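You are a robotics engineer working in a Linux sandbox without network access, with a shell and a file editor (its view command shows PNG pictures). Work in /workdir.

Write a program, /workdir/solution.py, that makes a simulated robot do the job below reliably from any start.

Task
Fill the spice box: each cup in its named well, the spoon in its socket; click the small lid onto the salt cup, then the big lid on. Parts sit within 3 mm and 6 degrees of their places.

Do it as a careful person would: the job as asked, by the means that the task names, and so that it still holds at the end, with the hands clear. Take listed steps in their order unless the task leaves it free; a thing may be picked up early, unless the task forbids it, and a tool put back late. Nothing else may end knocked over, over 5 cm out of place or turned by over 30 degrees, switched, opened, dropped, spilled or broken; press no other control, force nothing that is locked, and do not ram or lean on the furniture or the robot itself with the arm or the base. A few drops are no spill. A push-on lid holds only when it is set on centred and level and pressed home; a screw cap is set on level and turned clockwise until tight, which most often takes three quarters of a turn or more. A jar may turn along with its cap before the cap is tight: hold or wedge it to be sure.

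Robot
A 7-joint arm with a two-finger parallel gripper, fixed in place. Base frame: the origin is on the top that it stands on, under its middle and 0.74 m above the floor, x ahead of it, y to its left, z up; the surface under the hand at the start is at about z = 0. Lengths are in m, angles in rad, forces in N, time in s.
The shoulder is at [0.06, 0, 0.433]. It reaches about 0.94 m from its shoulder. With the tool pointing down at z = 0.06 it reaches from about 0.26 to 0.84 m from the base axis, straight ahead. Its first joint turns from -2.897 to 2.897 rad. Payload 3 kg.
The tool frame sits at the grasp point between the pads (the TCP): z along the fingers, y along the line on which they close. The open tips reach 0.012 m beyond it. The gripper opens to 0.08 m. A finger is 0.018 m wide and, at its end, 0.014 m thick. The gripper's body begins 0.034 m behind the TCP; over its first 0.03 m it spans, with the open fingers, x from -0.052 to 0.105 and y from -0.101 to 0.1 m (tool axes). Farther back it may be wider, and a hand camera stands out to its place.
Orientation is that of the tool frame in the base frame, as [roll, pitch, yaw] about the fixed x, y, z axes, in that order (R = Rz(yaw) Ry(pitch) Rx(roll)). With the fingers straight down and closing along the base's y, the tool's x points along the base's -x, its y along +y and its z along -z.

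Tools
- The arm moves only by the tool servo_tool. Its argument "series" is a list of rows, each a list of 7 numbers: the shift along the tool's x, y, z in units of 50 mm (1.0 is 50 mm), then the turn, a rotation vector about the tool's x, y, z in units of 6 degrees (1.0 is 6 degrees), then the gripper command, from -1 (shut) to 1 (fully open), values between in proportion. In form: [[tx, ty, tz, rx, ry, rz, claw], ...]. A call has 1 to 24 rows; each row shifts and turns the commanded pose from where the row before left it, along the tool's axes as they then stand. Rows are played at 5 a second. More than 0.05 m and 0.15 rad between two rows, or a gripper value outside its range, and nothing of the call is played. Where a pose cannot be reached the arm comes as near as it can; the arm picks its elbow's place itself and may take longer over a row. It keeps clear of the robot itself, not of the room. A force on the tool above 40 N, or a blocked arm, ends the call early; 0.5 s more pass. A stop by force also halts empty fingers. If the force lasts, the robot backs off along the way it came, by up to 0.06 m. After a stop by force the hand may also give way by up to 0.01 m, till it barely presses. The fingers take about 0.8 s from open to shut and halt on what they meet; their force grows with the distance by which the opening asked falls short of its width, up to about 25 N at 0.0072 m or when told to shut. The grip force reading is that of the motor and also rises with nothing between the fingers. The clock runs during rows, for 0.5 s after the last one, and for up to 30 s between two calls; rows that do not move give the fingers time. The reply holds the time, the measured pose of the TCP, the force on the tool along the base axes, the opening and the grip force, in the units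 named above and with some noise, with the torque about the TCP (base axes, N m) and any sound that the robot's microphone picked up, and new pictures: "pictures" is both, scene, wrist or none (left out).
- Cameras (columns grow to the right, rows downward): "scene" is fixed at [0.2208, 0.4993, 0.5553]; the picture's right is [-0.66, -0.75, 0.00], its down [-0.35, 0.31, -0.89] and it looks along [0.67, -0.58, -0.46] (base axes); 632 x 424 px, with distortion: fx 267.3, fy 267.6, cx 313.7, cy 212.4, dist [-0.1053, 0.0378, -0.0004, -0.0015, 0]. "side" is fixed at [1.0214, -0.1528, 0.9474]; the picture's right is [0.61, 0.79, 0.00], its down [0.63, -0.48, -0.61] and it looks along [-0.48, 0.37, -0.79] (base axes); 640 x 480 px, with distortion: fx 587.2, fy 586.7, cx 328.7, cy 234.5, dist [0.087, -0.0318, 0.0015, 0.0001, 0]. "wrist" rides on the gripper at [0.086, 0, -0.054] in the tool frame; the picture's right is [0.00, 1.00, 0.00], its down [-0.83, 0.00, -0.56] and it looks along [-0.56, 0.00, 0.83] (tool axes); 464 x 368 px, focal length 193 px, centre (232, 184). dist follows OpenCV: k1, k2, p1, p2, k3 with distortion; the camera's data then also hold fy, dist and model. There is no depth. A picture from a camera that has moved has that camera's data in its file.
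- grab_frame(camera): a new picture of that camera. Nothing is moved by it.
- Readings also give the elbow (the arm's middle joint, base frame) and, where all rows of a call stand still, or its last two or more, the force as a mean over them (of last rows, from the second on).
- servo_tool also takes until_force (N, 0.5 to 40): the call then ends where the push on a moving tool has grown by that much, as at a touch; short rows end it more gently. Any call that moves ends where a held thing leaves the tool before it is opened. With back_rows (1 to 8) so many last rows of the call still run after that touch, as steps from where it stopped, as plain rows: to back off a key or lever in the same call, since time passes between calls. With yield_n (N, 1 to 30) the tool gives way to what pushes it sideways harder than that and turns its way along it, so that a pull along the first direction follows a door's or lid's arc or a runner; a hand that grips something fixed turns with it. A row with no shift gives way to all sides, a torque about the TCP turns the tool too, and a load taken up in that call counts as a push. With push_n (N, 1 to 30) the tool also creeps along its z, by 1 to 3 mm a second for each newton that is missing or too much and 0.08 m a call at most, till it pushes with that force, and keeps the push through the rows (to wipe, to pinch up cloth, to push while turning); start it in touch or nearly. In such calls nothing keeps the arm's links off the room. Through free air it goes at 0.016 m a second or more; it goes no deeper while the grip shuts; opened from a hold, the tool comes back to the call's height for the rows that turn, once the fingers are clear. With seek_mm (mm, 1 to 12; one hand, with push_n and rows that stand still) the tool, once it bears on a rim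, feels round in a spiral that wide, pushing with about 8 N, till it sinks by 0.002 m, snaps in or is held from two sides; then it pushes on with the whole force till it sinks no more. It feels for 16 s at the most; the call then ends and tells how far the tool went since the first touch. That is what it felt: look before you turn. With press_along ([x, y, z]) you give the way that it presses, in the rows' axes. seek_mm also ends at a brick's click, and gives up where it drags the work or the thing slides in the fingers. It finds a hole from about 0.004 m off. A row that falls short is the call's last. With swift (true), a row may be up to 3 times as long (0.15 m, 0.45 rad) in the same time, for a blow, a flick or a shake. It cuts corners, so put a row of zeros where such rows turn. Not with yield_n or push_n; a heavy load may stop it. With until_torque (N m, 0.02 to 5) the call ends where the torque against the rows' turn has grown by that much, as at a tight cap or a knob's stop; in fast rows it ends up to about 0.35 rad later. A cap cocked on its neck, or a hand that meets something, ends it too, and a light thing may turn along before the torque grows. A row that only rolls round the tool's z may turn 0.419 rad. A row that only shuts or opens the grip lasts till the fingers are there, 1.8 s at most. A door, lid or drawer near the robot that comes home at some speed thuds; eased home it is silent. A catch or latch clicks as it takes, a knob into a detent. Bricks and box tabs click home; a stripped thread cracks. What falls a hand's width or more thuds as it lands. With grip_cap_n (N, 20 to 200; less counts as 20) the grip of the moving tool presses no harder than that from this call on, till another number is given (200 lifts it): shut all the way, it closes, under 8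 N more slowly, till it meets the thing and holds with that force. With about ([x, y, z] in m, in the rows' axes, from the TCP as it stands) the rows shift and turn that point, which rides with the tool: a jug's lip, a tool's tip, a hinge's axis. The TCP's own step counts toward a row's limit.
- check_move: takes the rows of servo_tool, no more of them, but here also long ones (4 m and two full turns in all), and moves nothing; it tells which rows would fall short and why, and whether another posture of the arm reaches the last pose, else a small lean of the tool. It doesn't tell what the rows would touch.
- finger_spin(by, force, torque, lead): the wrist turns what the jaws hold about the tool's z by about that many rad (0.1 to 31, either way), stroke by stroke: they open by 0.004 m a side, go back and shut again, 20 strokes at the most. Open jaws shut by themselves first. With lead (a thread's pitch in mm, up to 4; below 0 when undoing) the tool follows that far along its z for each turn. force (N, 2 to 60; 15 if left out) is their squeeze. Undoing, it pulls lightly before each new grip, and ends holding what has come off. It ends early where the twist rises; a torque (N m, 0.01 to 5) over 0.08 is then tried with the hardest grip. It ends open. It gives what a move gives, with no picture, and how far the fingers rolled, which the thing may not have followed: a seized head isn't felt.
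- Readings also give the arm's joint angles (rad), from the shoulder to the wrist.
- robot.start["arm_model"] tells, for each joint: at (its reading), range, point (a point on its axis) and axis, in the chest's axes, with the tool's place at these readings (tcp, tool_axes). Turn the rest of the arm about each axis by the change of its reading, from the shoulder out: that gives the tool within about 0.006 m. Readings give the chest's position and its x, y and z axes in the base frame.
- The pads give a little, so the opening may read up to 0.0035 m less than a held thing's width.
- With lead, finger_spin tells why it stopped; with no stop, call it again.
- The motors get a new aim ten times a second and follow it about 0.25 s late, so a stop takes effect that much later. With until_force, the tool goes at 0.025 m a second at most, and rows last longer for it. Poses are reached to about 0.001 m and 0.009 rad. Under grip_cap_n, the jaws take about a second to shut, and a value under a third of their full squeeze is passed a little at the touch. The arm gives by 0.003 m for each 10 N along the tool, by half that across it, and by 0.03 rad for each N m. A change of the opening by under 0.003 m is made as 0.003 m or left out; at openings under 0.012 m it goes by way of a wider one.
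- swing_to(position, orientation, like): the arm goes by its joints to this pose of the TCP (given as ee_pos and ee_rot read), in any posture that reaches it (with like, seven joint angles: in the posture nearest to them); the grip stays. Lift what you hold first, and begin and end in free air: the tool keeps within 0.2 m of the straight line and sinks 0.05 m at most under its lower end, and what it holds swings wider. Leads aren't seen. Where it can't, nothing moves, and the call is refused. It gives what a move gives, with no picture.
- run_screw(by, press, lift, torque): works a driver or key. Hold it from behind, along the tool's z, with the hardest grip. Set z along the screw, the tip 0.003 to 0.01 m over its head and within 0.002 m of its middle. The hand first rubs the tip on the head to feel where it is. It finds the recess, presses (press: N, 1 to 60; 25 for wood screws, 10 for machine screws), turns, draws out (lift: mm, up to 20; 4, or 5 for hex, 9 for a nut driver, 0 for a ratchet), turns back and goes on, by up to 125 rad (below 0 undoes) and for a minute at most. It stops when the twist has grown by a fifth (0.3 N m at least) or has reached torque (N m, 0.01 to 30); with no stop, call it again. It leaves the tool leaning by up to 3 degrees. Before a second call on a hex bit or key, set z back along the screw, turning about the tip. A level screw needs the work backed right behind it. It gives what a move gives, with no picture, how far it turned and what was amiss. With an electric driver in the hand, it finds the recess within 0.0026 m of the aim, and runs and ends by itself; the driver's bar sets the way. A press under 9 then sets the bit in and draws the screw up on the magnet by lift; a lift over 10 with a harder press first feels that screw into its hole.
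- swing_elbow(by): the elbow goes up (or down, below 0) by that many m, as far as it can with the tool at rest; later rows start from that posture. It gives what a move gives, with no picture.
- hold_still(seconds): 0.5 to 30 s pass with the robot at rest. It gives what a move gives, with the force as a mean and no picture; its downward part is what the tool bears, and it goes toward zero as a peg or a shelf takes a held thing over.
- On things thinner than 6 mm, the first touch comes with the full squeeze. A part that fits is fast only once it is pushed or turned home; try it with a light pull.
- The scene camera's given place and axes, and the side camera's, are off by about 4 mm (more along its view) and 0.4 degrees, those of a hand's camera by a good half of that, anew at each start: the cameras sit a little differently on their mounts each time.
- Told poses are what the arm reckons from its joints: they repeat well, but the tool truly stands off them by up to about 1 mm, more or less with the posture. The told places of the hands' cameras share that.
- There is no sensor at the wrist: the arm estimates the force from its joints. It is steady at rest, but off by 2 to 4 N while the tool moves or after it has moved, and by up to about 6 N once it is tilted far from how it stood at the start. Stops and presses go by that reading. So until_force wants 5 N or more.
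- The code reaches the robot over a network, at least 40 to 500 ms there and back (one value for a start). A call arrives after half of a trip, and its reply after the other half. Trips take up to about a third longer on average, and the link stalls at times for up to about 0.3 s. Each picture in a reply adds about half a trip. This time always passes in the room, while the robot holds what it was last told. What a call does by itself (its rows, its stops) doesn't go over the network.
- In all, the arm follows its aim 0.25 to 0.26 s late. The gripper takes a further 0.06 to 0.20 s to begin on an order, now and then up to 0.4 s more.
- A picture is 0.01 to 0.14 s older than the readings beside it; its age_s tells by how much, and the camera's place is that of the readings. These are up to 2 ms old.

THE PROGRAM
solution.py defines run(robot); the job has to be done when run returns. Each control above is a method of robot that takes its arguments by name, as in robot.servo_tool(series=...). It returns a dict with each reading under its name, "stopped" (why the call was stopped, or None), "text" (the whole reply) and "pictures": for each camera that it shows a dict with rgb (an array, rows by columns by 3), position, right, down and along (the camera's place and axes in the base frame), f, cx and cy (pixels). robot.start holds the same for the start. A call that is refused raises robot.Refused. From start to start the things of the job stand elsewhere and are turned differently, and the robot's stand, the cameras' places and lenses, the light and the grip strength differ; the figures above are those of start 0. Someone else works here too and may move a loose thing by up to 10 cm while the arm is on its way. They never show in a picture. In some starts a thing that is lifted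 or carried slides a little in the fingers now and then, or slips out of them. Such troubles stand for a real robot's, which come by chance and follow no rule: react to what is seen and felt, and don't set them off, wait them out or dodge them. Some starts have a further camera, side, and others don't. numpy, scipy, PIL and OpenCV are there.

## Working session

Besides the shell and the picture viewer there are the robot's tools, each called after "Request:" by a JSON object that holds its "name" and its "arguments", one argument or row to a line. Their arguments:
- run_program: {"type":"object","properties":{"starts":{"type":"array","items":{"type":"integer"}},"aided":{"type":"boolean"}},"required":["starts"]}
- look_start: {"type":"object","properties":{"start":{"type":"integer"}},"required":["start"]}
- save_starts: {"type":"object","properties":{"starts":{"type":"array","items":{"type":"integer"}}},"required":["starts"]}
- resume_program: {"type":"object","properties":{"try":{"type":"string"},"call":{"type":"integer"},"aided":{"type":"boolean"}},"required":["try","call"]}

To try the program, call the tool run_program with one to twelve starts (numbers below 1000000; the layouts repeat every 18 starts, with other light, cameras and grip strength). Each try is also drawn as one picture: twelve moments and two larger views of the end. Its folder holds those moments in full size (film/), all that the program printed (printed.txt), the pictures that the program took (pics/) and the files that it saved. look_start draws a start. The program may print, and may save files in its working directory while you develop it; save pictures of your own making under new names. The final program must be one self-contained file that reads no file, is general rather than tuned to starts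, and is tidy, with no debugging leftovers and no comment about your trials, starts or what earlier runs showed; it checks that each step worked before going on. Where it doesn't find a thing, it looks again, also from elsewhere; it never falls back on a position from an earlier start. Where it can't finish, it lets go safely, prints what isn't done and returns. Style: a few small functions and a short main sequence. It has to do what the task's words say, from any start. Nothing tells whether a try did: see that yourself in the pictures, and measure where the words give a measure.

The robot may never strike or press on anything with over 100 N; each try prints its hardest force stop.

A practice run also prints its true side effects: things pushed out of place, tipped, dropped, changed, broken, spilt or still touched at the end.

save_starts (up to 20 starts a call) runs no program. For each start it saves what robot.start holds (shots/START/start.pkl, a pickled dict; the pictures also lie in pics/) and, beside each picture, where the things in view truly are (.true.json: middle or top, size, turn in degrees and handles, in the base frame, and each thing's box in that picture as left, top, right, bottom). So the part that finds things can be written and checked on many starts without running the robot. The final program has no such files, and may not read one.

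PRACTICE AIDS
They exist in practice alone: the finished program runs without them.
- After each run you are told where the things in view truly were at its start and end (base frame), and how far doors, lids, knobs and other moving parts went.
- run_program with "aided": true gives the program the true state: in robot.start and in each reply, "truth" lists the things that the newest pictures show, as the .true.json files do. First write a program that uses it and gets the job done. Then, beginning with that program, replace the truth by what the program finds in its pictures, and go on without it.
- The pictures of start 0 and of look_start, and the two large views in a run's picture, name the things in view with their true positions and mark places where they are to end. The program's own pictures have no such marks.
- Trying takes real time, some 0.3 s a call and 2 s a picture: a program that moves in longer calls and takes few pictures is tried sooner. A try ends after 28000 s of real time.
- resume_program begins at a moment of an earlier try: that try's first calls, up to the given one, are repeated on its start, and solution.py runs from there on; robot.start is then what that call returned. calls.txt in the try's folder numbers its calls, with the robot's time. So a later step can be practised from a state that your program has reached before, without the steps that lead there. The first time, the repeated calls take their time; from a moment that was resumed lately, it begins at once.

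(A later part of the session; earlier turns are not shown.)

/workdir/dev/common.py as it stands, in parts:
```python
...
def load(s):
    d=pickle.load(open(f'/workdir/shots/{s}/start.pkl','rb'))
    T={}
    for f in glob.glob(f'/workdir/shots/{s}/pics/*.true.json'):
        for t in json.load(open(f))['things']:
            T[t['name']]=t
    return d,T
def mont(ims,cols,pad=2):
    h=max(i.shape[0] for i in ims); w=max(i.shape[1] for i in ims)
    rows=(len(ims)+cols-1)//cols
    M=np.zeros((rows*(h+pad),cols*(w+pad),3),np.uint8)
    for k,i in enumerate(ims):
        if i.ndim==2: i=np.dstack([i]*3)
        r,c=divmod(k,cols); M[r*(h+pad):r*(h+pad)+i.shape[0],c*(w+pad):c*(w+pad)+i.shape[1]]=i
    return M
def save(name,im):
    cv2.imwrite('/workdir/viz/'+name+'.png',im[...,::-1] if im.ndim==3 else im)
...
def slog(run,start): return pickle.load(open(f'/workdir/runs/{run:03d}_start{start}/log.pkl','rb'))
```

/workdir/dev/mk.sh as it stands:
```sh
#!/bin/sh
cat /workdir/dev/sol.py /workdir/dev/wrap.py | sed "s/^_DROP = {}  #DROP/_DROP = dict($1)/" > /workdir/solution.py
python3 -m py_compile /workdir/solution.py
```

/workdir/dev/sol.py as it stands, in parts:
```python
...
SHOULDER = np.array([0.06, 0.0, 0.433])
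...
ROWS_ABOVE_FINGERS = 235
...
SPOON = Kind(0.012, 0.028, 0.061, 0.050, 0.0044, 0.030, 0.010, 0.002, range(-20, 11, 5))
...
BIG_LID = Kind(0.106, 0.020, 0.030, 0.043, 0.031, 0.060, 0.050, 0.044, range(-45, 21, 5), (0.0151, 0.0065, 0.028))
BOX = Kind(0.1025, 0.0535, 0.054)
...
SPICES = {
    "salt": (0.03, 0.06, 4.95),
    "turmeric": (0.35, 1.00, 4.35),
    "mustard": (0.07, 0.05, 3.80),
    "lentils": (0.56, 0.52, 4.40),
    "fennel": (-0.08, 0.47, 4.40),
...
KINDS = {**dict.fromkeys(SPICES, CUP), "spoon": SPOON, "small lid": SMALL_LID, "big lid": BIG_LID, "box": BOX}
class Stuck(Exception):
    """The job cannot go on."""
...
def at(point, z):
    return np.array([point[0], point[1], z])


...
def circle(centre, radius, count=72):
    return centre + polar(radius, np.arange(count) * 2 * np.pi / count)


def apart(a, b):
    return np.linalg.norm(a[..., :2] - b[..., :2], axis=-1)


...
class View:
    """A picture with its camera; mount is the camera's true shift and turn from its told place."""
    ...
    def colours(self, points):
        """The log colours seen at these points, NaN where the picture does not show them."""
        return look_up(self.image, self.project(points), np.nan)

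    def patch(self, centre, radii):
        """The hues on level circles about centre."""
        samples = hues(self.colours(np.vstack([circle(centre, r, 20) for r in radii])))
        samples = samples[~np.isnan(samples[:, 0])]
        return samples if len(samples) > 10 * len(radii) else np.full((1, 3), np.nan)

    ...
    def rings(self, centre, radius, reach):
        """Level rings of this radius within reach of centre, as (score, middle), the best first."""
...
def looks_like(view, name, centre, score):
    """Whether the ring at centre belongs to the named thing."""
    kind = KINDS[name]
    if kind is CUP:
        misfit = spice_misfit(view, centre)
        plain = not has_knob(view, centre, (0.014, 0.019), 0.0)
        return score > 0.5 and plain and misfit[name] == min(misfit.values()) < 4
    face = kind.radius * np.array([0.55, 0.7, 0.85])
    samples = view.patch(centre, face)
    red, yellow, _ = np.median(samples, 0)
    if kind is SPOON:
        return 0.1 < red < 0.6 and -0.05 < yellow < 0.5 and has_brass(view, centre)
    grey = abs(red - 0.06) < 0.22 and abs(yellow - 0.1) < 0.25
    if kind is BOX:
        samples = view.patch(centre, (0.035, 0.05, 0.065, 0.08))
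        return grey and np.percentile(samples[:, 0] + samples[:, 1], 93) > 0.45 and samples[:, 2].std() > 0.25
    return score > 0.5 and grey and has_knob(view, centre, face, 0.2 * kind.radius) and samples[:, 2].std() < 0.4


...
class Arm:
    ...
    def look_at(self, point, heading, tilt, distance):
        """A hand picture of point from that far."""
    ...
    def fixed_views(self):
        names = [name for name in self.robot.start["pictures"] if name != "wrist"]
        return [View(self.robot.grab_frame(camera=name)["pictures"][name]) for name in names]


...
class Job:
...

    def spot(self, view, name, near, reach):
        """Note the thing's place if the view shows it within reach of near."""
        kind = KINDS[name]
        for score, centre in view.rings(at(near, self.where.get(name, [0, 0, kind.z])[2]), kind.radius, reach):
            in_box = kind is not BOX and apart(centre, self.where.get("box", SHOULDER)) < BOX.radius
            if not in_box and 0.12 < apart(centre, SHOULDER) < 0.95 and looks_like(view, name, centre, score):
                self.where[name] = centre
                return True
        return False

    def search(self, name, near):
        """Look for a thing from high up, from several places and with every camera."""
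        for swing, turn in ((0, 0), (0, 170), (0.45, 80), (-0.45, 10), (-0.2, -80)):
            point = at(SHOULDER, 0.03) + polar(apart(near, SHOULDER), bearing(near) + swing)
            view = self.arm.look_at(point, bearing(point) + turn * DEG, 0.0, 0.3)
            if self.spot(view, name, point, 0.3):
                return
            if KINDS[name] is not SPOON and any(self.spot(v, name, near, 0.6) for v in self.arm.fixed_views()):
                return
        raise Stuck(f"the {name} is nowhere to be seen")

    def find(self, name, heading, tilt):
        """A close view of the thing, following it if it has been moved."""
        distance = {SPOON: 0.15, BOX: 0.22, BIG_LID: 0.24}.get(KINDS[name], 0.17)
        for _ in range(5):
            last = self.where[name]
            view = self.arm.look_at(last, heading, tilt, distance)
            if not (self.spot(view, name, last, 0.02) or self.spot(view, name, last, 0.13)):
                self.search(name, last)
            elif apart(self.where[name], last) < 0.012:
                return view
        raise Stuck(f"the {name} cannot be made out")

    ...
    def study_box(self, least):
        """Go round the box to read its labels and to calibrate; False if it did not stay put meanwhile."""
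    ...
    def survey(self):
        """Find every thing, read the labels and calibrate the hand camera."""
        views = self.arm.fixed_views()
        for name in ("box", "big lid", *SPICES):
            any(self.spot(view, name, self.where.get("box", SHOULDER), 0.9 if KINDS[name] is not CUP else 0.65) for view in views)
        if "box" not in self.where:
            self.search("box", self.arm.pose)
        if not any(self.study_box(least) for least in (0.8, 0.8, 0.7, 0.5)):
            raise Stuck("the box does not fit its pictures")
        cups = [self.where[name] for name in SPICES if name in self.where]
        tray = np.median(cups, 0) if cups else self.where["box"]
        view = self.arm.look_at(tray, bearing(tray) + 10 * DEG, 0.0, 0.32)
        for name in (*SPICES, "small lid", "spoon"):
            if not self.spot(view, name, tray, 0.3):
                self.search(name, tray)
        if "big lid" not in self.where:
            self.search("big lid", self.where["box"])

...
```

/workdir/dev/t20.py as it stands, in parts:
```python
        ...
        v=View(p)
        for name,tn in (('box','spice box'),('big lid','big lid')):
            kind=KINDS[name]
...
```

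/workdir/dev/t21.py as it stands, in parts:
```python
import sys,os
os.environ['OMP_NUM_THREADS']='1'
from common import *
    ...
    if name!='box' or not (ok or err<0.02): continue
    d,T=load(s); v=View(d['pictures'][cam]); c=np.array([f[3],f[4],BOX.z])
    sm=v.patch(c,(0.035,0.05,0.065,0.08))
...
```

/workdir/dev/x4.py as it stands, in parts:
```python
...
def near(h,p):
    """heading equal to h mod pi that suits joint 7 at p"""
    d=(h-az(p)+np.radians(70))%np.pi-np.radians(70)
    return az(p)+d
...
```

```bash
cd /workdir/dev; python3 - <<'E'
s=open('sol.py').read()
def rep(a,b):
    global s
    assert s.count(a)==1,a
    s=s.replace(a,b)
rep('''        samples = view.patch(centre, (0.035, 0.05, 0.065, 0.08))
        return grey and np.percentile(samples[:, 0] + samples[:, 1], 93) > 0.45 and samples[:, 2].std() > 0.25
''','''        samples = view.patch(centre, (0.035, 0.05, 0.065, 0.08))
        bluest, warmest = np.percentile(samples[:, 0] + samples[:, 1], (20, 93))
        return grey and bluest > -0.17 and warmest > 0.4 and samples[:, 2].std() > 0.25
''')
rep('''    def spot(self, view, name, near, reach):
        """Note the thing's place if the view shows it within reach of near."""
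''','''    def spot(self, view, name, near, reach, ruled_out=()):
        """Note the thing's place if the view shows it within reach of near."""
''')
rep('''            if not in_box and 0.12 < apart(centre, SHOULDER) < 0.95 and looks_like(view, name, centre, score):
''','''            possible = 0.12 < apart(centre, SHOULDER) < 0.95 and all(apart(centre, place) > kind.radius for place in ruled_out)
            if possible and not in_box and looks_like(view, name, centre, score):
''')
rep('''    def search(self, name, near):
''','''    def search(self, name, near, ruled_out=()):
''')
rep('''            if self.spot(view, name, point, 0.3):
                return
            if KINDS[name] is not SPOON and any(self.spot(v, name, near, 0.6) for v in self.arm.fixed_views()):
''','''            if self.spot(view, name, point, 0.3, ruled_out):
                return
            if KINDS[name] is not SPOON and any(self.spot(v, name, SHOULDER, 0.95, ruled_out) for v in self.arm.fixed_views()):
''') if False else None
rep('''            if self.spot(view, name, point, 0.3):
                return
            if KINDS[name] is not SPOON and any(self.spot(v, name, near, 0.6) for v in self.arm.fixed_views()):
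''','''            if self.spot(view, name, point, 0.3, ruled_out):
                return
            reach = 0.6 if KINDS[name].radius < 0.1 else 0.9
            if KINDS[name] is not SPOON and any(self.spot(v, name, near, reach, ruled_out) for v in self.arm.fixed_views()):
''')
rep('''        distance = {SPOON: 0.15, BOX: 0.22, BIG_LID: 0.24}.get(KINDS[name], 0.17)
        for _ in range(5):
            last = self.where[name]
            view = self.arm.look_at(last, heading, tilt, distance)
            if not (self.spot(view, name, last, 0.02) or self.spot(view, name, last, 0.13)):
                self.search(name, last)
''','''        distance, empty = {SPOON: 0.15, BOX: 0.22, BIG_LID: 0.24}.get(KINDS[name], 0.17), []
        for _ in range(6):
            last = self.where[name]
            view = self.arm.look_at(last, heading, tilt, distance)
            if not (self.spot(view, name, last, 0.02) or self.spot(view, name, last, 0.13)):
                self.search(name, last, empty)
                empty.append(last)
''')
rep('''        if not any(self.study_box(least) for least in (0.8, 0.8, 0.7, 0.5)):
            raise Stuck("the box does not fit its pictures")
''','''        lookalikes = []
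        while not any(self.study_box(least) for least in (0.8, 0.8, 0.7, 0.5)):
            lookalikes.append(self.where["box"])
            if len(lookalikes) > 2:
                raise Stuck("the box does not fit its pictures")
            self.search("box", lookalikes[-1], lookalikes)
''')
open('sol.py','w').write(s)
E
python3 t20.py > /dev/null; python3 t21.py | head -9
cat > t22.py <<'E'
# does the box test hold in logged wrist views (also with cups in it)?
import os
os.environ['OMP_NUM_THREADS']='1'
from common import *
from sol import *
res=[]
for f in sorted(glob.glob('/workdir/runs/02[4-9]_*/log.pkl')):
    for e in pickle.load(open(f,'rb')):
        if 'wrist' in (e.get('pictures') or {}) and 'truth' in e and 'spice box' in e['truth'] and 'mount' in e and not e.get('held'):
            v=View(e['pictures']['wrist'],e['mount'],ROWS_ABOVE_FINGERS); c=at(e['truth']['spice box']['centre'],BOX.z)
            if np.isnan(v.colours(circle(c,0.08))[:,0]).mean()>0.15 or 'big lid' in e['placed']: continue
            sm=v.patch(c,(0.035,0.05,0.065,0.08)); q=sm[:,0]+sm[:,1]
            res.append((*np.percentile(q,(20,93)),sm[:,2].std(),len(e['placed']),looks_like(v,'box',c,0.6)))
res=np.array(res); print(len(res)); print(np.percentile(res,[0,0.5,2,50,100],axis=0)); print((res[:,4]==0).sum(), res[res[:,4]==0][:20])
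E
python3 t22.py
```

```text
box 7
   ((10, 'side'), array([0.39, 0.5 , 0.02, 0.03, 5.26, 0.08, 0.31]))
   ((201, 'scene'), array([0.46, 0.02, 0.03, 0.07, 4.6 , 0.35, 0.06]))
   ((218, 'scene'), 'none')
   ((225, 'scene'), array([0.59, 0.02, 0.08, 0.18, 4.41, 0.53, 0.22]))
   ((226, 'scene'), array([0.48, 0.02, 0.12, 0.14, 4.65, 0.56, 0.16]))
   ((244, 'scene'), array([ 0.41,  1.04,  0.06,  0.11,  5.11, -0.41, -0.25]))
   ((253, 'side'), array([0.54, 0.04, 0.17, 0.18, 4.42, 0.31, 0.53]))
big lid 20
1298
[[-0.0195  0.0732  0.0893  0.      0.    ]
 [ 0.0028  0.1211  0.1464  0.      0.    ]
 [ 0.0242  0.1773  0.2071  0.      0.    ]
 [ 0.1534  1.162   0.4639  6.      1.    ]
 [ 0.3489  1.6144  0.7081  9.      1.    ]]
70 [[0.0787 0.1887 0.236  9.     0.    ]
 [0.0175 0.101  0.1692 9.     0.    ]
 [0.1462 0.2005 0.1057 9.     0.    ]
 [0.1331 0.2106 0.1423 9.     0.    ]
 [0.1456 0.2154 0.1548 9.     0.    ]
 [0.0634 0.3503 0.4821 9.     0.    ]
 [0.106  0.1925 0.303  9.     0.    ]
 [0.0464 0.2078 0.4718 9.     0.    ]
 [0.147  0.3642 0.3588 9.     0.    ]
 [0.0761 0.1746 0.3592 9.     0.    ]
 [0.1486 0.202  0.4098 9.     0.    ]
 [0.074  0.1789 0.4228 9.     0.    ]
 [0.147  0.3229 0.3423 9.     0.    ]
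 [0.0719 0.1723 0.3764 9.     0.    ]
 [0.0765 0.1244 0.3528 9.     0.    ]
 [0.0517 0.1992 0.4668 9.     0.    ]
 [0.1473 0.3164 0.354  9.     0.    ]
 [0.0263 0.1686 0.3647 9.     0.    ]
 [0.0503 0.1312 0.4126 9.     0.    ]
 [0.0592 0.2092 0.4663 9.     0.    ]]
```

```bash
cd /workdir/dev; sed -i "s/ or 'big lid' in e\['placed'\]/ or 'seen_in_place big' in e['tag'] or 'big lid' in e['placed']/" t22.py; python3 t22.py; ./mk.sh ""; cat odd.sh
```

```text
1265
[[0.     0.1208 0.2304 0.     0.    ]
 [0.0045 0.1669 0.2792 0.     0.    ]
 [0.0266 0.2119 0.3528 0.     0.    ]
 [0.1544 1.1664 0.4655 6.     1.    ]
 [0.3489 1.6144 0.7081 9.     1.    ]]
37 [[0.0634 0.3503 0.4821 9.     0.    ]
 [0.106  0.1925 0.303  9.     0.    ]
 [0.0464 0.2078 0.4718 9.     0.    ]
 [0.147  0.3642 0.3588 9.     0.    ]
 [0.0761 0.1746 0.3592 9.     0.    ]
 [0.1486 0.202  0.4098 9.     0.    ]
 [0.074  0.1789 0.4228 9.     0.    ]
 [0.147  0.3229 0.3423 9.     0.    ]
 [0.0719 0.1723 0.3764 9.     0.    ]
 [0.0765 0.1244 0.3528 9.     0.    ]
 [0.0517 0.1992 0.4668 9.     0.    ]
 [0.1473 0.3164 0.354  9.     0.    ]
 [0.0263 0.1686 0.3647 9.     0.    ]
 [0.0503 0.1312 0.4126 9.     0.    ]
 [0.0592 0.2092 0.4663 9.     0.    ]
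 [0.1425 0.3226 0.3534 9.     0.    ]
 [0.0653 0.1684 0.3802 9.     0.    ]
 [0.1805 0.3796 0.4133 9.     0.    ]
 [0.1455 0.2251 0.326  9.     0.    ]
 [0.0219 0.1673 0.258  9.     0.    ]]
#!/bin/bash
# odd.sh RUN : unusual lines of each start
for d in /workdir/runs/$1_start*; do echo "== $(basename $d) $(cat $d/printed.txt | head -c 300)"; grep -E "FAILED|MOVED|STOP|SEARCH|SETDOWN|miss|STRAY|STUCK|STRAIGHT|ASIDE|RESCUED|FORCED|fullbox|Trace|Error|heard.*thud" $d/dbg.txt | cut -c1-${2:-150}; done
```

Request:
{"name": "run_program", "arguments": {
  "starts": [116,218,244,253,219,10,124,125,126,127,128,129],
  "aided": true
}}

```text
start 116: the program ran to its end; ended at 334 s after 188 calls; force stops 0; side effects: none; picture: runs/033_start116/film.png
truly, at the start (base frame, m): spice box middle [0.563, 0.141, 0.027], turned 41.0 degrees; salt cup middle [0.334, -0.179, 0.026], turned 45.0 degrees; turmeric cup middle [0.387, 0.009, 0.026], turned 45.0 degrees; mustard cup middle [0.274, -0.239, 0.026], turned 45.0 degrees; lentils cup middle [0.327, -0.051, 0.026], turned 45.0 degrees; fennel cup middle [0.206, -0.171, 0.026], turned 45.0 degrees; chilli cup middle [0.267, -0.111, 0.026], turned 45.0 degrees; cumin cup middle [0.395, -0.119, 0.026], turned 45.0 degrees; spice spoon middle [0.456, 0.011, 0.032], turned 45.0 degrees; small lid middle [0.456, -0.06, 0.015], turned 45.0 degrees; big lid middle [0.73, 0.324, 0.024], turned 47.0 degrees
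truly, at the end (base frame, m): spice box middle [0.563, 0.141, 0.027], turned 42.0 degrees; salt cup middle [0.562, 0.141, 0.028], turned 96.0 degrees; turmeric cup middle [0.613, 0.185, 0.028], turned 60.0 degrees; mustard cup middle [0.55, 0.206, 0.028], turned 116.0 degrees; lentils cup middle [0.499, 0.162, 0.028], turned 73.0 degrees; fennel cup middle [0.512, 0.097, 0.028], turned 94.0 degrees; chilli cup middle [0.576, 0.074, 0.028], turned 115.0 degrees; cumin cup middle [0.626, 0.119, 0.028], turned 76.0 degrees; spice spoon middle [0.505, 0.205, 0.034], turned 41.0 degrees; small lid middle [0.562, 0.141, 0.053], turned 70.0 degrees; big lid middle [0.563, 0.141, 0.068], turned 37.0 degrees; blue tray middle [0.341, -0.107, 0.014], turned 45.0 degrees

start 218: the program ran to its end; ended at 421 s after 228 calls; force stops 0; side effects: none; picture: runs/033_start218/film.png
truly, at the start (base frame, m): spice box middle [0.531, 0.302, 0.027], turned 56.0 degrees; salt cup middle [0.334, -0.037, 0.026], turned 45.0 degrees; turmeric cup middle [0.387, 0.151, 0.026], turned 45.0 degrees; mustard cup middle [0.274, -0.098, 0.026], turned 45.0 degrees; lentils cup middle [0.327, 0.091, 0.026], turned 45.0 degrees; fennel cup middle [0.206, -0.03, 0.026], turned 45.0 degrees; chilli cup middle [0.267, 0.03, 0.026], turned 45.0 degrees; cumin cup middle [0.395, 0.023, 0.026], turned 45.0 degrees; spice spoon middle [0.456, 0.152, 0.032], turned 45.0 degrees; small lid middle [0.456, 0.081, 0.015], turned 45.0 degrees; big lid middle [0.744, 0.467, 0.024], turned 52.0 degrees; blue tray middle [0.339, 0.035, 0.014], turned 45.0 degrees
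truly, at the end (base frame, m): spice box middle [0.531, 0.302, 0.027], turned 56.0 degrees; salt cup middle [0.53, 0.303, 0.028], turned 85.0 degrees; turmeric cup middle [0.568, 0.358, 0.028], turned 55.0 degrees; mustard cup middle [0.501, 0.362, 0.028], turned 55.0 degrees; lentils cup middle [0.464, 0.307, 0.028], turned 66.0 degrees; fennel cup middle [0.493, 0.246, 0.028], turned -70.0 degrees; chilli cup middle [0.56, 0.242, 0.028], turned 140.0 degrees; cumin cup middle [0.598, 0.298, 0.028], turned 70.0 degrees; spice spoon middle [0.46, 0.35, 0.034], turned 57.0 degrees; small lid middle [0.53, 0.303, 0.053], turned 65.0 degrees; big lid middle [0.531, 0.302, 0.068], turned 20.0 degrees; blue tray middle [0.34, 0.035, 0.014], turned 45.0 degrees

start 244: the program ran to its end; ended at 106 s after 54 calls; force stops 0; side effects: none; picture: runs/033_start244/film.png
truly, at the start (base frame, m): spice box middle [0.557, 0.141, 0.027], turned 46.0 degrees; salt cup middle [0.334, -0.179, 0.026], turned 45.0 degrees; turmeric cup middle [0.387, 0.009, 0.026], turned 45.0 degrees; mustard cup middle [0.274, -0.239, 0.026], turned 45.0 degrees; lentils cup middle [0.327, -0.051, 0.026], turned 45.0 degrees; fennel cup middle [0.207, -0.171, 0.026], turned 45.0 degrees; chilli cup middle [0.267, -0.111, 0.026], turned 45.0 degrees; cumin cup middle [0.395, -0.119, 0.026], turned 45.0 degrees; spice spoon middle [0.456, 0.011, 0.032], turned 45.0 degrees; small lid middle [0.456, -0.06, 0.015], turned 45.0 degrees; big lid middle [0.795, 0.31, 0.024], turned 26.0 degrees; blue tray middle [0.339, -0.106, 0.014], turned 45.0 degrees
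truly, at the end (base frame, m): spice box middle [0.557, 0.141, 0.027], turned 46.0 degrees; salt cup middle [0.334, -0.179, 0.026], turned 45.0 degrees; turmeric cup middle [0.387, 0.009, 0.026], turned 45.0 degrees; mustard cup middle [0.274, -0.239, 0.026], turned 45.0 degrees; lentils cup middle [0.327, -0.051, 0.026], turned 45.0 degrees; fennel cup middle [0.207, -0.171, 0.026], turned 45.0 degrees; chilli cup middle [0.267, -0.111, 0.026], turned 45.0 degrees; cumin cup middle [0.395, -0.119, 0.026], turned 45.0 degrees; spice spoon middle [0.456, 0.011, 0.032], turned 45.0 degrees; small lid middle [0.456, -0.06, 0.015], turned 45.0 degrees; big lid middle [0.795, 0.31, 0.024], turned 26.0 degrees
Stopped: the box is nowhere to be seen. Not in place: salt, turmeric, mustard, lentils, fennel, chilli, cumin, spoon, small lid, big lid.

start 253: the program ran to its end; ended at 346 s after 179 calls; force stops 0; side effects: none; picture: runs/033_start253/film.png
truly, at the start (base frame, m): spice box middle [0.28, 0.496, 0.027], turned 80.0 degrees; salt cup middle [0.363, 0.11, 0.026], turned 90.0 degrees; turmeric cup middle [0.267, 0.28, 0.026], turned 90.0 degrees; mustard cup middle [0.363, 0.025, 0.026], turned 90.0 degrees; lentils cup middle [0.267, 0.195, 0.026], turned 90.0 degrees; fennel cup middle [0.267, 0.025, 0.026], turned 90.0 degrees; chilli cup middle [0.267, 0.11, 0.026], turned 90.0 degrees; cumin cup middle [0.363, 0.195, 0.026], turned 90.0 degrees; spice spoon middle [0.315, 0.33, 0.032], turned 90.0 degrees; small lid middle [0.365, 0.28, 0.015], turned 90.0 degrees; big lid middle [0.276, 0.784, 0.024], turned 92.0 degrees; blue tray middle [0.315, 0.165, 0.014], turned 90.0 degrees
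truly, at the end (base frame, m): spice box middle [0.279, 0.494, 0.027], turned 80.0 degrees; salt cup middle [0.279, 0.493, 0.028], turned 135.0 degrees; turmeric cup middle [0.291, 0.56, 0.028], turned 102.0 degrees; mustard cup middle [0.228, 0.536, 0.028], turned 158.0 degrees; lentils cup middle [0.216, 0.47, 0.028], turned 95.0 degrees; fennel cup middle [0.268, 0.427, 0.028], turned 157.0 degrees; chilli cup middle [0.33, 0.451, 0.028], turned 160.0 degrees; cumin cup middle [0.341, 0.516, 0.028], turned 119.0 degrees; spice spoon middle [0.195, 0.508, 0.034], turned 80.0 degrees; small lid middle [0.279, 0.493, 0.053], turned 115.0 degrees; big lid middle [0.279, 0.494, 0.068], turned 102.0 degrees; blue tray middle [0.315, 0.165, 0.014], turned 90.0 degrees

start 219: the program ran to its end; ended at 543 s after 250 calls; force stops 0; side effects: none; picture: runs/033_start219/film.png
truly, at the start (base frame, m): spice box middle [0.35, 0.039, 0.027], turned 139.0 degrees; salt cup middle [0.705, -0.189, 0.026], turned 131.0 degrees; turmeric cup middle [0.52, -0.124, 0.026], turned 131.0 degrees; mustard cup middle [0.761, -0.253, 0.026], turned 131.0 degrees; lentils cup middle [0.577, -0.188, 0.026], turned 131.0 degrees; fennel cup middle [0.689, -0.316, 0.026], turned 131.0 degrees; chilli cup middle [0.633, -0.252, 0.026], turned 131.0 degrees; cumin cup middle [0.649, -0.125, 0.026], turned 131.0 degrees; spice spoon middle [0.524, -0.055, 0.032], turned 131.0 degrees; small lid middle [0.594, -0.06, 0.015], turned 131.0 degrees; big lid middle [0.165, 0.271, 0.024], turned 123.0 degrees
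truly, at the end (base frame, m): spice box middle [0.349, 0.04, 0.027], turned 139.0 degrees; salt cup middle [0.348, 0.04, 0.028], turned 154.0 degrees; turmeric cup middle [0.299, 0.084, 0.028], turned 165.0 degrees; mustard cup middle [0.285, 0.018, 0.028], turned 89.0 degrees; lentils cup middle [0.336, -0.027, 0.028], turned 146.0 degrees; fennel cup middle [0.4, -0.004, 0.028], turned 155.0 degrees; chilli cup middle [0.412, 0.063, 0.028], turned 167.0 degrees; cumin cup middle [0.361, 0.105, 0.028], turned 165.0 degrees; spice spoon middle [0.292, -0.025, 0.034], turned 140.0 degrees; small lid middle [0.348, 0.04, 0.053], turned 143.0 degrees; big lid middle [0.349, 0.04, 0.068], turned -16.0 degrees; blue tray middle [0.632, -0.179, 0.014], turned 131.0 degrees

start 10: the program ran to its end; ended at 449 s after 205 calls; force stops 0; side effects: none; picture: runs/033_start10/film.png
truly, at the start (base frame, m): spice box middle [0.557, 0.141, 0.027], turned 46.0 degrees; salt cup middle [0.334, -0.179, 0.026], turned 45.0 degrees; turmeric cup middle [0.387, 0.009, 0.026], turned 45.0 degrees; mustard cup middle [0.274, -0.239, 0.026], turned 45.0 degrees; lentils cup middle [0.327, -0.051, 0.026], turned 45.0 degrees; fennel cup middle [0.207, -0.171, 0.026], turned 45.0 degrees; chilli cup middle [0.267, -0.111, 0.026], turned 45.0 degrees; cumin cup middle [0.395, -0.119, 0.026], turned 45.0 degrees; spice spoon middle [0.456, 0.011, 0.032], turned 45.0 degrees; small lid middle [0.456, -0.06, 0.015], turned 45.0 degrees; big lid middle [0.795, 0.31, 0.024], turned 26.0 degrees; blue tray middle [0.339, -0.106, 0.014], turned 45.0 degrees
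truly, at the end (base frame, m): spice box middle [0.557, 0.142, 0.027], turned 46.0 degrees; salt cup middle [0.557, 0.142, 0.028], turned 99.0 degrees; turmeric cup middle [0.603, 0.19, 0.028], turned -8.0 degrees; mustard cup middle [0.539, 0.207, 0.028], turned 124.0 degrees; lentils cup middle [0.492, 0.158, 0.028], turned 80.0 degrees; fennel cup middle [0.511, 0.093, 0.028], turned 94.0 degrees; chilli cup middle [0.575, 0.078, 0.028], turned 120.0 degrees; cumin cup middle [0.622, 0.126, 0.028], turned 69.0 degrees; spice spoon middle [0.495, 0.201, 0.034], turned 47.0 degrees; small lid middle [0.557, 0.142, 0.053], turned 70.0 degrees; big lid middle [0.557, 0.142, 0.068], turned 31.0 degrees; blue tray middle [0.34, -0.106, 0.014], turned 45.0 degrees

start 124: the program ran to its end; ended at 460 s after 208 calls; force stops 0; side effects: none; picture: runs/033_start124/film.png
truly, at the start (base frame, m): spice box middle [0.544, 0.225, 0.027], turned 38.0 degrees; salt cup middle [0.324, -0.12, 0.026], turned 47.0 degrees; turmeric cup middle [0.371, 0.07, 0.026], turned 47.0 degrees; mustard cup middle [0.266, -0.182, 0.026], turned 47.0 degrees; lentils cup middle [0.312, 0.008, 0.026], turned 47.0 degrees; fennel cup middle [0.196, -0.116, 0.026], turned 47.0 degrees; chilli cup middle [0.254, -0.054, 0.026], turned 47.0 degrees; cumin cup middle [0.382, -0.058, 0.026], turned 47.0 degrees; spice spoon middle [0.44, 0.074, 0.032], turned 47.0 degrees; small lid middle [0.442, 0.003, 0.015], turned 47.0 degrees; big lid middle [0.753, 0.406, 0.024], turned 43.0 degrees
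truly, at the end (base frame, m): spice box middle [0.544, 0.225, 0.027], turned 38.0 degrees; salt cup middle [0.544, 0.226, 0.028], turned 100.0 degrees; turmeric cup middle [0.596, 0.266, 0.028], turned 61.0 degrees; mustard cup middle [0.534, 0.291, 0.028], turned 122.0 degrees; lentils cup middle [0.481, 0.25, 0.028], turned 76.0 degrees; fennel cup middle [0.491, 0.184, 0.028], turned 91.0 degrees; chilli cup middle [0.553, 0.159, 0.028], turned 117.0 degrees; cumin cup middle [0.606, 0.2, 0.028], turned 10.0 degrees; spice spoon middle [0.49, 0.293, 0.034], turned 38.0 degrees; small lid middle [0.544, 0.226, 0.053], turned 71.0 degrees; big lid middle [0.544, 0.225, 0.068], turned 38.0 degrees; blue tray middle [0.327, -0.047, 0.014], turned 47.0 degrees

start 125: the program ran to its end; ended at 493 s after 222 calls; force stops 0; side effects: none; picture: runs/033_start125/film.png
truly, at the start (base frame, m): spice box middle [0.257, -0.519, 0.027], turned -40.0 degrees; salt cup middle [-0.073, -0.299, 0.026], turned -45.0 degrees; turmeric cup middle [0.115, -0.351, 0.026], turned -45.0 degrees; mustard cup middle [-0.133, -0.239, 0.026], turned -45.0 degrees; lentils cup middle [0.055, -0.291, 0.026], turned -45.0 degrees; fennel cup middle [-0.065, -0.171, 0.026], turned -45.0 degrees; chilli cup middle [-0.005, -0.231, 0.026], turned -45.0 degrees; cumin cup middle [-0.013, -0.359, 0.026], turned -45.0 degrees; spice spoon middle [0.117, -0.421, 0.032], turned -45.0 degrees; small lid middle [0.046, -0.421, 0.015], turned -45.0 degrees; big lid middle [0.424, -0.734, 0.024], turned -32.0 degrees; blue tray middle [0.0, -0.304, 0.014], turned -45.0 degrees
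truly, at the end (base frame, m): spice box middle [0.257, -0.519, 0.027], turned -40.0 degrees; salt cup middle [0.257, -0.519, 0.028], turned -1.0 degrees; turmeric cup middle [0.308, -0.562, 0.028], turned -31.0 degrees; mustard cup middle [0.32, -0.496, 0.028], turned 20.0 degrees; lentils cup middle [0.269, -0.452, 0.028], turned -19.0 degrees; fennel cup middle [0.207, -0.475, 0.028], turned 9.0 degrees; chilli cup middle [0.194, -0.542, 0.028], turned -105.0 degrees; cumin cup middle [0.246, -0.584, 0.028], turned -11.0 degrees; spice spoon middle [0.313, -0.453, 0.034], turned -40.0 degrees; small lid middle [0.257, -0.519, 0.053], turned -23.0 degrees; big lid middle [0.257, -0.519, 0.068], turned 178.0 degrees; blue tray middle [0.0, -0.304, 0.014], turned -45.0 degrees

start 126: the program ran to its end; ended at 393 s after 183 calls; force stops 0; side effects: none; picture: runs/033_start126/film.png
truly, at the start (base frame, m): spice box middle [0.553, 0.28, 0.027], turned 46.0 degrees; salt cup middle [0.37, -0.073, 0.026], turned 45.0 degrees; turmeric cup middle [0.422, 0.115, 0.026], turned 45.0 degrees; mustard cup middle [0.31, -0.133, 0.026], turned 45.0 degrees; lentils cup middle [0.362, 0.055, 0.026], turned 45.0 degrees; fennel cup middle [0.242, -0.065, 0.026], turned 45.0 degrees; chilli cup middle [0.302, -0.005, 0.026], turned 45.0 degrees; cumin cup middle [0.43, -0.013, 0.026], turned 45.0 degrees; spice spoon middle [0.491, 0.117, 0.032], turned 45.0 degrees; small lid middle [0.491, 0.046, 0.015], turned 45.0 degrees; big lid middle [0.813, 0.408, 0.024], turned 33.0 degrees; blue tray middle [0.375, 0.0, 0.014], turned 45.0 degrees
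truly, at the end (base frame, m): spice box middle [0.552, 0.279, 0.027], turned 46.0 degrees; salt cup middle [0.552, 0.278, 0.028], turned 89.0 degrees; turmeric cup middle [0.599, 0.327, 0.028], turned 60.0 degrees; mustard cup middle [0.534, 0.344, 0.028], turned 110.0 degrees; lentils cup middle [0.487, 0.295, 0.028], turned 70.0 degrees; fennel cup middle [0.505, 0.23, 0.028], turned 110.0 degrees; chilli cup middle [0.571, 0.214, 0.028], turned 111.0 degrees; cumin cup middle [0.617, 0.262, 0.028], turned 70.0 degrees; spice spoon middle [0.49, 0.339, 0.034], turned 46.0 degrees; small lid middle [0.552, 0.278, 0.053], turned 69.0 degrees; big lid middle [0.552, 0.279, 0.068], turned -126.0 degrees; blue tray middle [0.376, -0.001, 0.014], turned 45.0 degrees

start 127: the program ran to its end; ended at 336 s after 176 calls; force stops 0; side effects: none; picture: runs/033_start127/film.png
truly, at the start (base frame, m): spice box middle [0.28, 0.496, 0.027], turned 80.0 degrees; salt cup middle [0.363, 0.11, 0.026], turned 90.0 degrees; turmeric cup middle [0.267, 0.28, 0.026], turned 90.0 degrees; mustard cup middle [0.363, 0.025, 0.026], turned 90.0 degrees; lentils cup middle [0.267, 0.195, 0.026], turned 90.0 degrees; fennel cup middle [0.267, 0.025, 0.026], turned 90.0 degrees; chilli cup middle [0.267, 0.11, 0.026], turned 90.0 degrees; cumin cup middle [0.363, 0.195, 0.026], turned 90.0 degrees; spice spoon middle [0.315, 0.33, 0.032], turned 90.0 degrees; small lid middle [0.365, 0.28, 0.015], turned 90.0 degrees; big lid middle [0.276, 0.784, 0.024], turned 92.0 degrees; blue tray middle [0.315, 0.165, 0.014], turned 90.0 degrees
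truly, at the end (base frame, m): spice box middle [0.279, 0.496, 0.027], turned 80.0 degrees; salt cup middle [0.278, 0.496, 0.028], turned 140.0 degrees; turmeric cup middle [0.289, 0.562, 0.028], turned 100.0 degrees; mustard cup middle [0.227, 0.539, 0.028], turned 154.0 degrees; lentils cup middle [0.215, 0.472, 0.028], turned 95.0 degrees; fennel cup middle [0.267, 0.429, 0.028], turned 159.0 degrees; chilli cup middle [0.33, 0.452, 0.028], turned 156.0 degrees; cumin cup middle [0.341, 0.52, 0.028], turned 120.0 degrees; spice spoon middle [0.194, 0.51, 0.034], turned 81.0 degrees; small lid middle [0.278, 0.496, 0.053], turned 114.0 degrees; big lid middle [0.279, 0.496, 0.068], turned -64.0 degrees; blue tray middle [0.315, 0.165, 0.014], turned 90.0 degrees

start 128: the program ran to its end; ended at 411 s after 205 calls; force stops 0; side effects: none; picture: runs/033_start128/film.png
truly, at the start (base frame, m): spice box middle [0.531, 0.302, 0.027], turned 56.0 degrees; salt cup middle [0.334, -0.037, 0.026], turned 45.0 degrees; turmeric cup middle [0.387, 0.151, 0.026], turned 45.0 degrees; mustard cup middle [0.274, -0.098, 0.026], turned 45.0 degrees; lentils cup middle [0.327, 0.091, 0.026], turned 45.0 degrees; fennel cup middle [0.206, -0.03, 0.026], turned 45.0 degrees; chilli cup middle [0.267, 0.03, 0.026], turned 45.0 degrees; cumin cup middle [0.395, 0.023, 0.026], turned 45.0 degrees; spice spoon middle [0.456, 0.152, 0.032], turned 45.0 degrees; small lid middle [0.456, 0.081, 0.015], turned 45.0 degrees; big lid middle [0.744, 0.467, 0.024], turned 52.0 degrees; blue tray middle [0.339, 0.035, 0.014], turned 45.0 degrees
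truly, at the end (base frame, m): spice box middle [0.531, 0.302, 0.027], turned 56.0 degrees; salt cup middle [0.53, 0.302, 0.028], turned 85.0 degrees; turmeric cup middle [0.568, 0.357, 0.028], turned 55.0 degrees; mustard cup middle [0.501, 0.362, 0.028], turned 55.0 degrees; lentils cup middle [0.463, 0.306, 0.028], turned 65.0 degrees; fennel cup middle [0.492, 0.246, 0.028], turned -70.0 degrees; chilli cup middle [0.559, 0.241, 0.028], turned 55.0 degrees; cumin cup middle [0.597, 0.297, 0.028], turned 70.0 degrees; spice spoon middle [0.46, 0.35, 0.034], turned 57.0 degrees; small lid middle [0.53, 0.302, 0.053], turned 65.0 degrees; big lid middle [0.531, 0.302, 0.068], turned -108.0 degrees; blue tray middle [0.339, 0.035, 0.014], turned 45.0 degrees

start 129: the program ran to its end; ended at 610 s after 296 calls; force stops 0; side effects: none; picture: runs/033_start129/film.png
truly, at the start (base frame, m): spice box middle [0.35, 0.039, 0.027], turned 139.0 degrees; salt cup middle [0.705, -0.189, 0.026], turned 131.0 degrees; turmeric cup middle [0.52, -0.124, 0.026], turned 131.0 degrees; mustard cup middle [0.761, -0.253, 0.026], turned 131.0 degrees; lentils cup middle [0.577, -0.188, 0.026], turned 131.0 degrees; fennel cup middle [0.689, -0.316, 0.026], turned 131.0 degrees; chilli cup middle [0.633, -0.252, 0.026], turned 131.0 degrees; cumin cup middle [0.649, -0.125, 0.026], turned 131.0 degrees; spice spoon middle [0.524, -0.055, 0.032], turned 131.0 degrees; small lid middle [0.594, -0.06, 0.015], turned 131.0 degrees; big lid middle [0.165, 0.271, 0.024], turned 123.0 degrees
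truly, at the end (base frame, m): spice box middle [0.35, 0.04, 0.027], turned 140.0 degrees; salt cup middle [0.349, 0.039, 0.028], turned 155.0 degrees; turmeric cup middle [0.299, 0.083, 0.028], turned 165.0 degrees; mustard cup middle [0.287, 0.016, 0.028], turned 81.0 degrees; lentils cup middle [0.337, -0.026, 0.028], turned 146.0 degrees; fennel cup middle [0.401, -0.003, 0.028], turned 155.0 degrees; chilli cup middle [0.413, 0.063, 0.028], turned 169.0 degrees; cumin cup middle [0.361, 0.105, 0.028], turned 161.0 degrees; spice spoon middle [0.294, -0.026, 0.034], turned 140.0 degrees; small lid middle [0.349, 0.039, 0.053], turned 146.0 degrees; big lid middle [0.165, 0.271, 0.024], turned 123.0 degrees
Stopped: the big lid is nowhere to be seen. Not in place: big lid.
```

```bash
cd /workdir/dev; cat ../runs/033_start244/dbg.txt | cut -c1-170 | head -30; echo; grep -n "big lid" ../runs/033_start129/dbg.txt | cut -c1-170 | head -30; head -5 ../runs/033_start129/dbg.txt
cat > t23.py <<'E'
from common import *
from sol import *
L=slog(33,244)
ims=[]
for e in L:
    for cam,p in (e.get('pictures') or {}).items():
        if cam=='wrist' or len(ims)<3:
            ims.append(cv2.resize(p['rgb'],(348,276))); print(e['n'],e['tag'],cam,np.round(e['ee_pos'],2))
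save('a',mont(ims[:16],4))
E
python3 t23.py
```

```text
  17.7   SEARCH box [-0.3934 -0.4095  0.0535]
  27.3   resync [-0.3839 -0.4025  0.2619] h+0 t-0 r0.599 [-1.8  0.5 -0.6  2.   0.4  0.8 -0.3]
  45.2   SEARCH box [-0.1643 -0.5854  0.0535]
  61.0   SEARCH box [-0.152  -0.569   0.0535]
 103.2   STUCK the box is nowhere to be seen

73: 356.9   SEARCH big lid [0.1664 0.2706 0.02  ]
74: 400.3   STUCK the big lid is nowhere to be seen
78: 426.1   SEARCH big lid [0.1664 0.2706 0.02  ]
79: 469.3   STUCK the big lid is nowhere to be seen
83: 495.0   SEARCH big lid [0.1664 0.2706 0.02  ]
85: 539.1   STUCK the big lid is nowhere to be seen
89: 564.9   SEARCH big lid [0.1664 0.2706 0.02  ]
90: 608.1   STUCK the big lid is nowhere to be seen
  26.5 mount [-3.43  2.12  0.2 ] [-0.09  0.09  0.12] err [-1.4  0.3]
  47.8   SEARCH spoon [ 0.5368 -0.0682  0.028 ]
  47.8 SURVEY {'turmeric': 139, 'mustard': 199, 'lentils': 259, 'fennel': 319, 'chilli': 19, 'cumin': 79, 'spoon': 229}
  59.7 PART turmeric [ 0.5199 -0.1243  0.0474] err [-0.1 -0.3] sup 1.00
  68.5   pick ok [ 0.5199 -0.1243  0.0465] h-50 t-15 r0.476 off [0.9 0.  3.5] q [-0.   0.6 -0.2  2.2  0.7  0.6  0.3]
0  scene [ 0.42 -0.15  0.25]
0  wrist [ 0.42 -0.15  0.25]
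0  side [ 0.42 -0.15  0.25]
5 survey  wrist [-0.42 -0.24  0.21]
7 survey /search box wrist [-0.4  -0.24  0.26]
9 survey  wrist [-0.4  -0.4   0.21]
12 survey /search box wrist [-0.38 -0.4   0.26]
17 survey /search box wrist [-0.4  -0.42  0.26]
21 survey /search box wrist [-0.18 -0.56  0.26]
26 survey  wrist [-0.17 -0.57  0.21]
28 survey /search box wrist [-0.16 -0.57  0.26]
32 survey  wrist [-0.16 -0.56  0.21]
34 survey /search box wrist [-0.15 -0.56  0.26]
39 survey /search box wrist [-0.16 -0.58  0.26]
43 survey /search box wrist [ 0.1  -0.6   0.26]
47 survey /search box wrist [-0.37 -0.41  0.26]
51 survey /search box wrist [-0.25 -0.52  0.26]
```

View /workdir/viz/a.png

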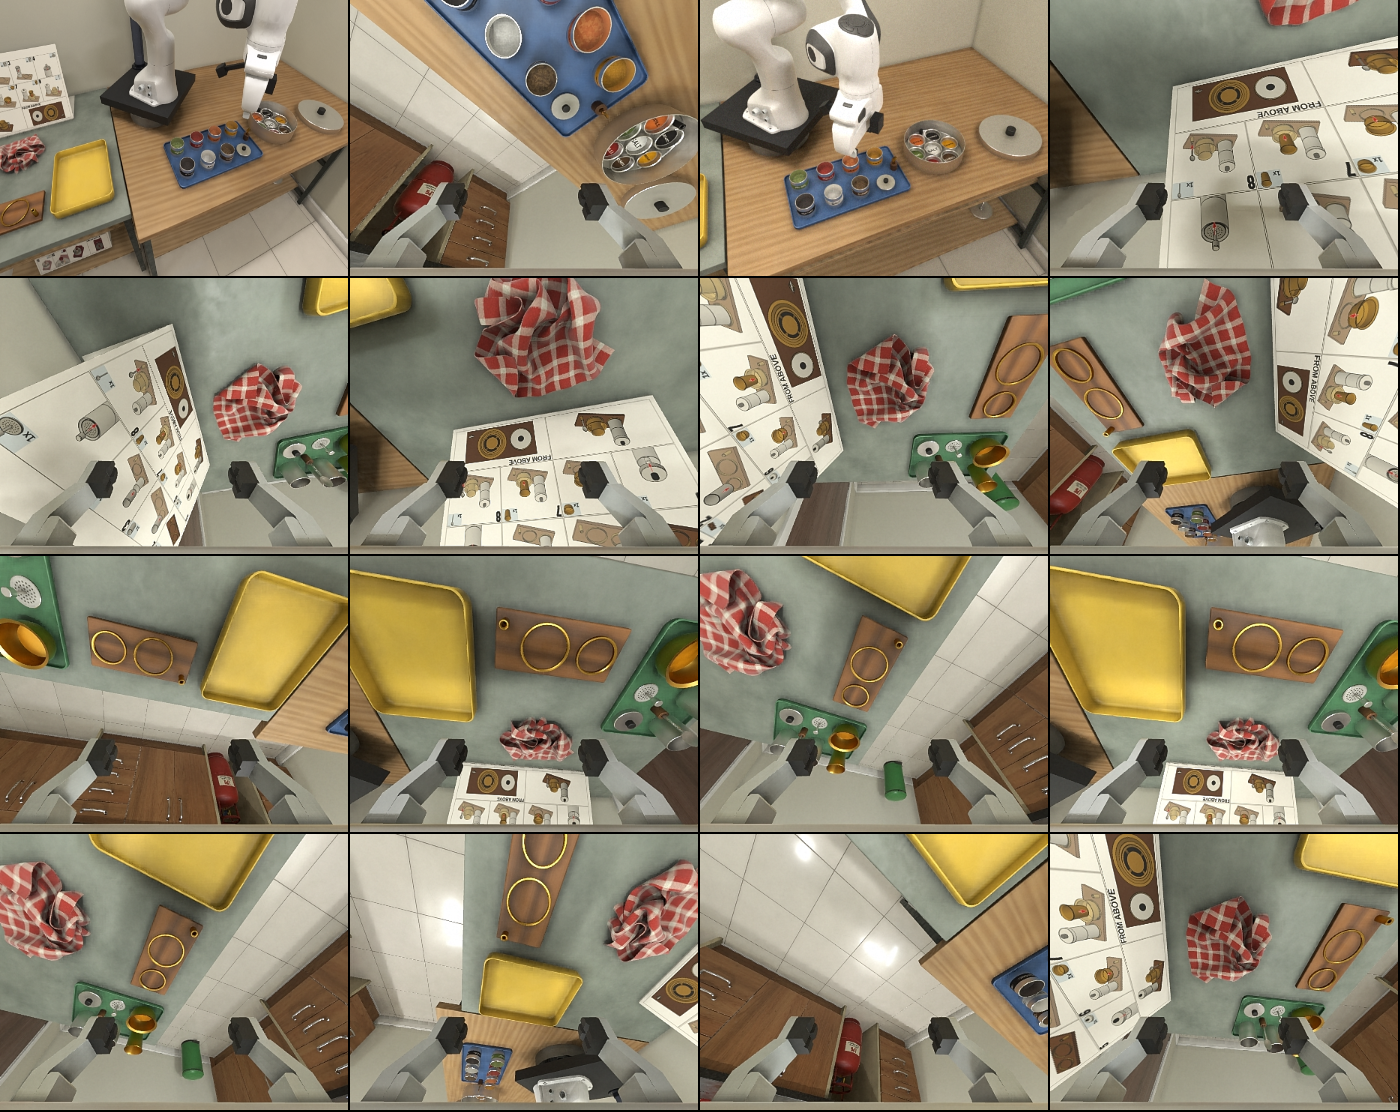

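```bash
cd /workdir/dev; sed -n 66,80p ../runs/033_start129/dbg.txt | cut -c1-170
cat > t24.py <<'E'
from common import *
from sol import *
L=slog(33,129)
ims=[]
for e in L:
    p=(e.get('pictures') or {}).get('wrist')
    if p and 'big lid' in e['tag'] and len(ims)<4:
        v=View(p,e['mount'],ROWS_ABOVE_FINGERS); c=at(e['truth']['big lid']['centre'],0.02)
        ims.append(p['rgb'])
        print(e['n'],e['tag'],np.round(e['ee_pos'],2))
        for sc,cc in v.rings(c,0.106,0.03):
            face=0.106*np.array([0.55,0.7,0.85]); sm=v.patch(cc,face)
            print('   ',round(sc,2),cc,np.median(sm,0),sm[:,2].std(),np.median(v.patch(cc+[0,0,0.021],(0.002,0.004))[:,2]),looks_like(v,'big lid',cc,sc))
save('a',mont(ims,2))
D=[]
for s in range(18):
    d,T=load(s); h=np.array(d['ee_pos']); b=np.array(T['spice box']['centre']); l=np.array(T['big lid']['centre']); t=np.mean([T[n+' cup']['centre'] for n in SPICES if n+' cup' in T],0)
    D.append([apart(h,b),apart(h,t),apart(h,l),apart(t,b),apart(b,l),h[2]])
print(np.min(D,0),np.max(D,0))
E
python3 t24.py
```

```text
 327.6     poke ok [ 0.5  0.2 -2. ]
 329.9   seat ok [0.3489 0.0393 0.066 ] h+17 t+0 r0.292
 332.6   box ok [0.3488 0.0395] 19.70 err [-1.2 -0.5] sup 0.90
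 332.6   in_place ok sup 0.98 [0.349, 0.039, 0.053] 0
 337.1   drawn r 0.291
 342.0   box ok [0.3487 0.0396] 19.88 err [-1.3 -0.4] sup 0.91
 342.0   fullbox
 356.9   SEARCH big lid [0.1664 0.2706 0.02  ]
 400.3   STUCK the big lid is nowhere to be seen
 406.4   drawn r 0.291
 411.2   box ok [0.3485 0.0396] 19.86 err [-1.5 -0.4] sup 0.91
 411.2   fullbox
 426.1   SEARCH big lid [0.1664 0.2706 0.02  ]
 469.3   STUCK the big lid is nowhere to be seen
 475.3   drawn r 0.291
160 draw_nearer big lid [0.18 0.3  0.19]
    0.78 [0.165 0.271 0.02 ] [0.0404 0.0849 4.9215] 0.34603333144869386 3.861035148302714 True
164 measure_part big lid [0.18 0.3  0.19]
    0.65 [0.1615 0.2675 0.02  ] [0.0468 0.1127 4.7166] 0.41808210682353053 3.735282103220621 False
167 measure_part big lid/search big lid [0.18 0.3  0.26]
    0.76 [0.165 0.271 0.02 ] [0.0435 0.0871 4.9467] 0.32043352250187607 3.9143859148025513 True
170 measure_part big lid [0.18 0.3  0.19]
    0.65 [0.165  0.2675 0.02  ] [0.0451 0.1073 4.8646] 0.4100502446135433 3.942710717519124 False
[0.0689 0.1225 0.2593 0.348  0.2477 0.244 ] [0.475  0.5155 0.7042 0.3894 0.2965 0.3491]
```

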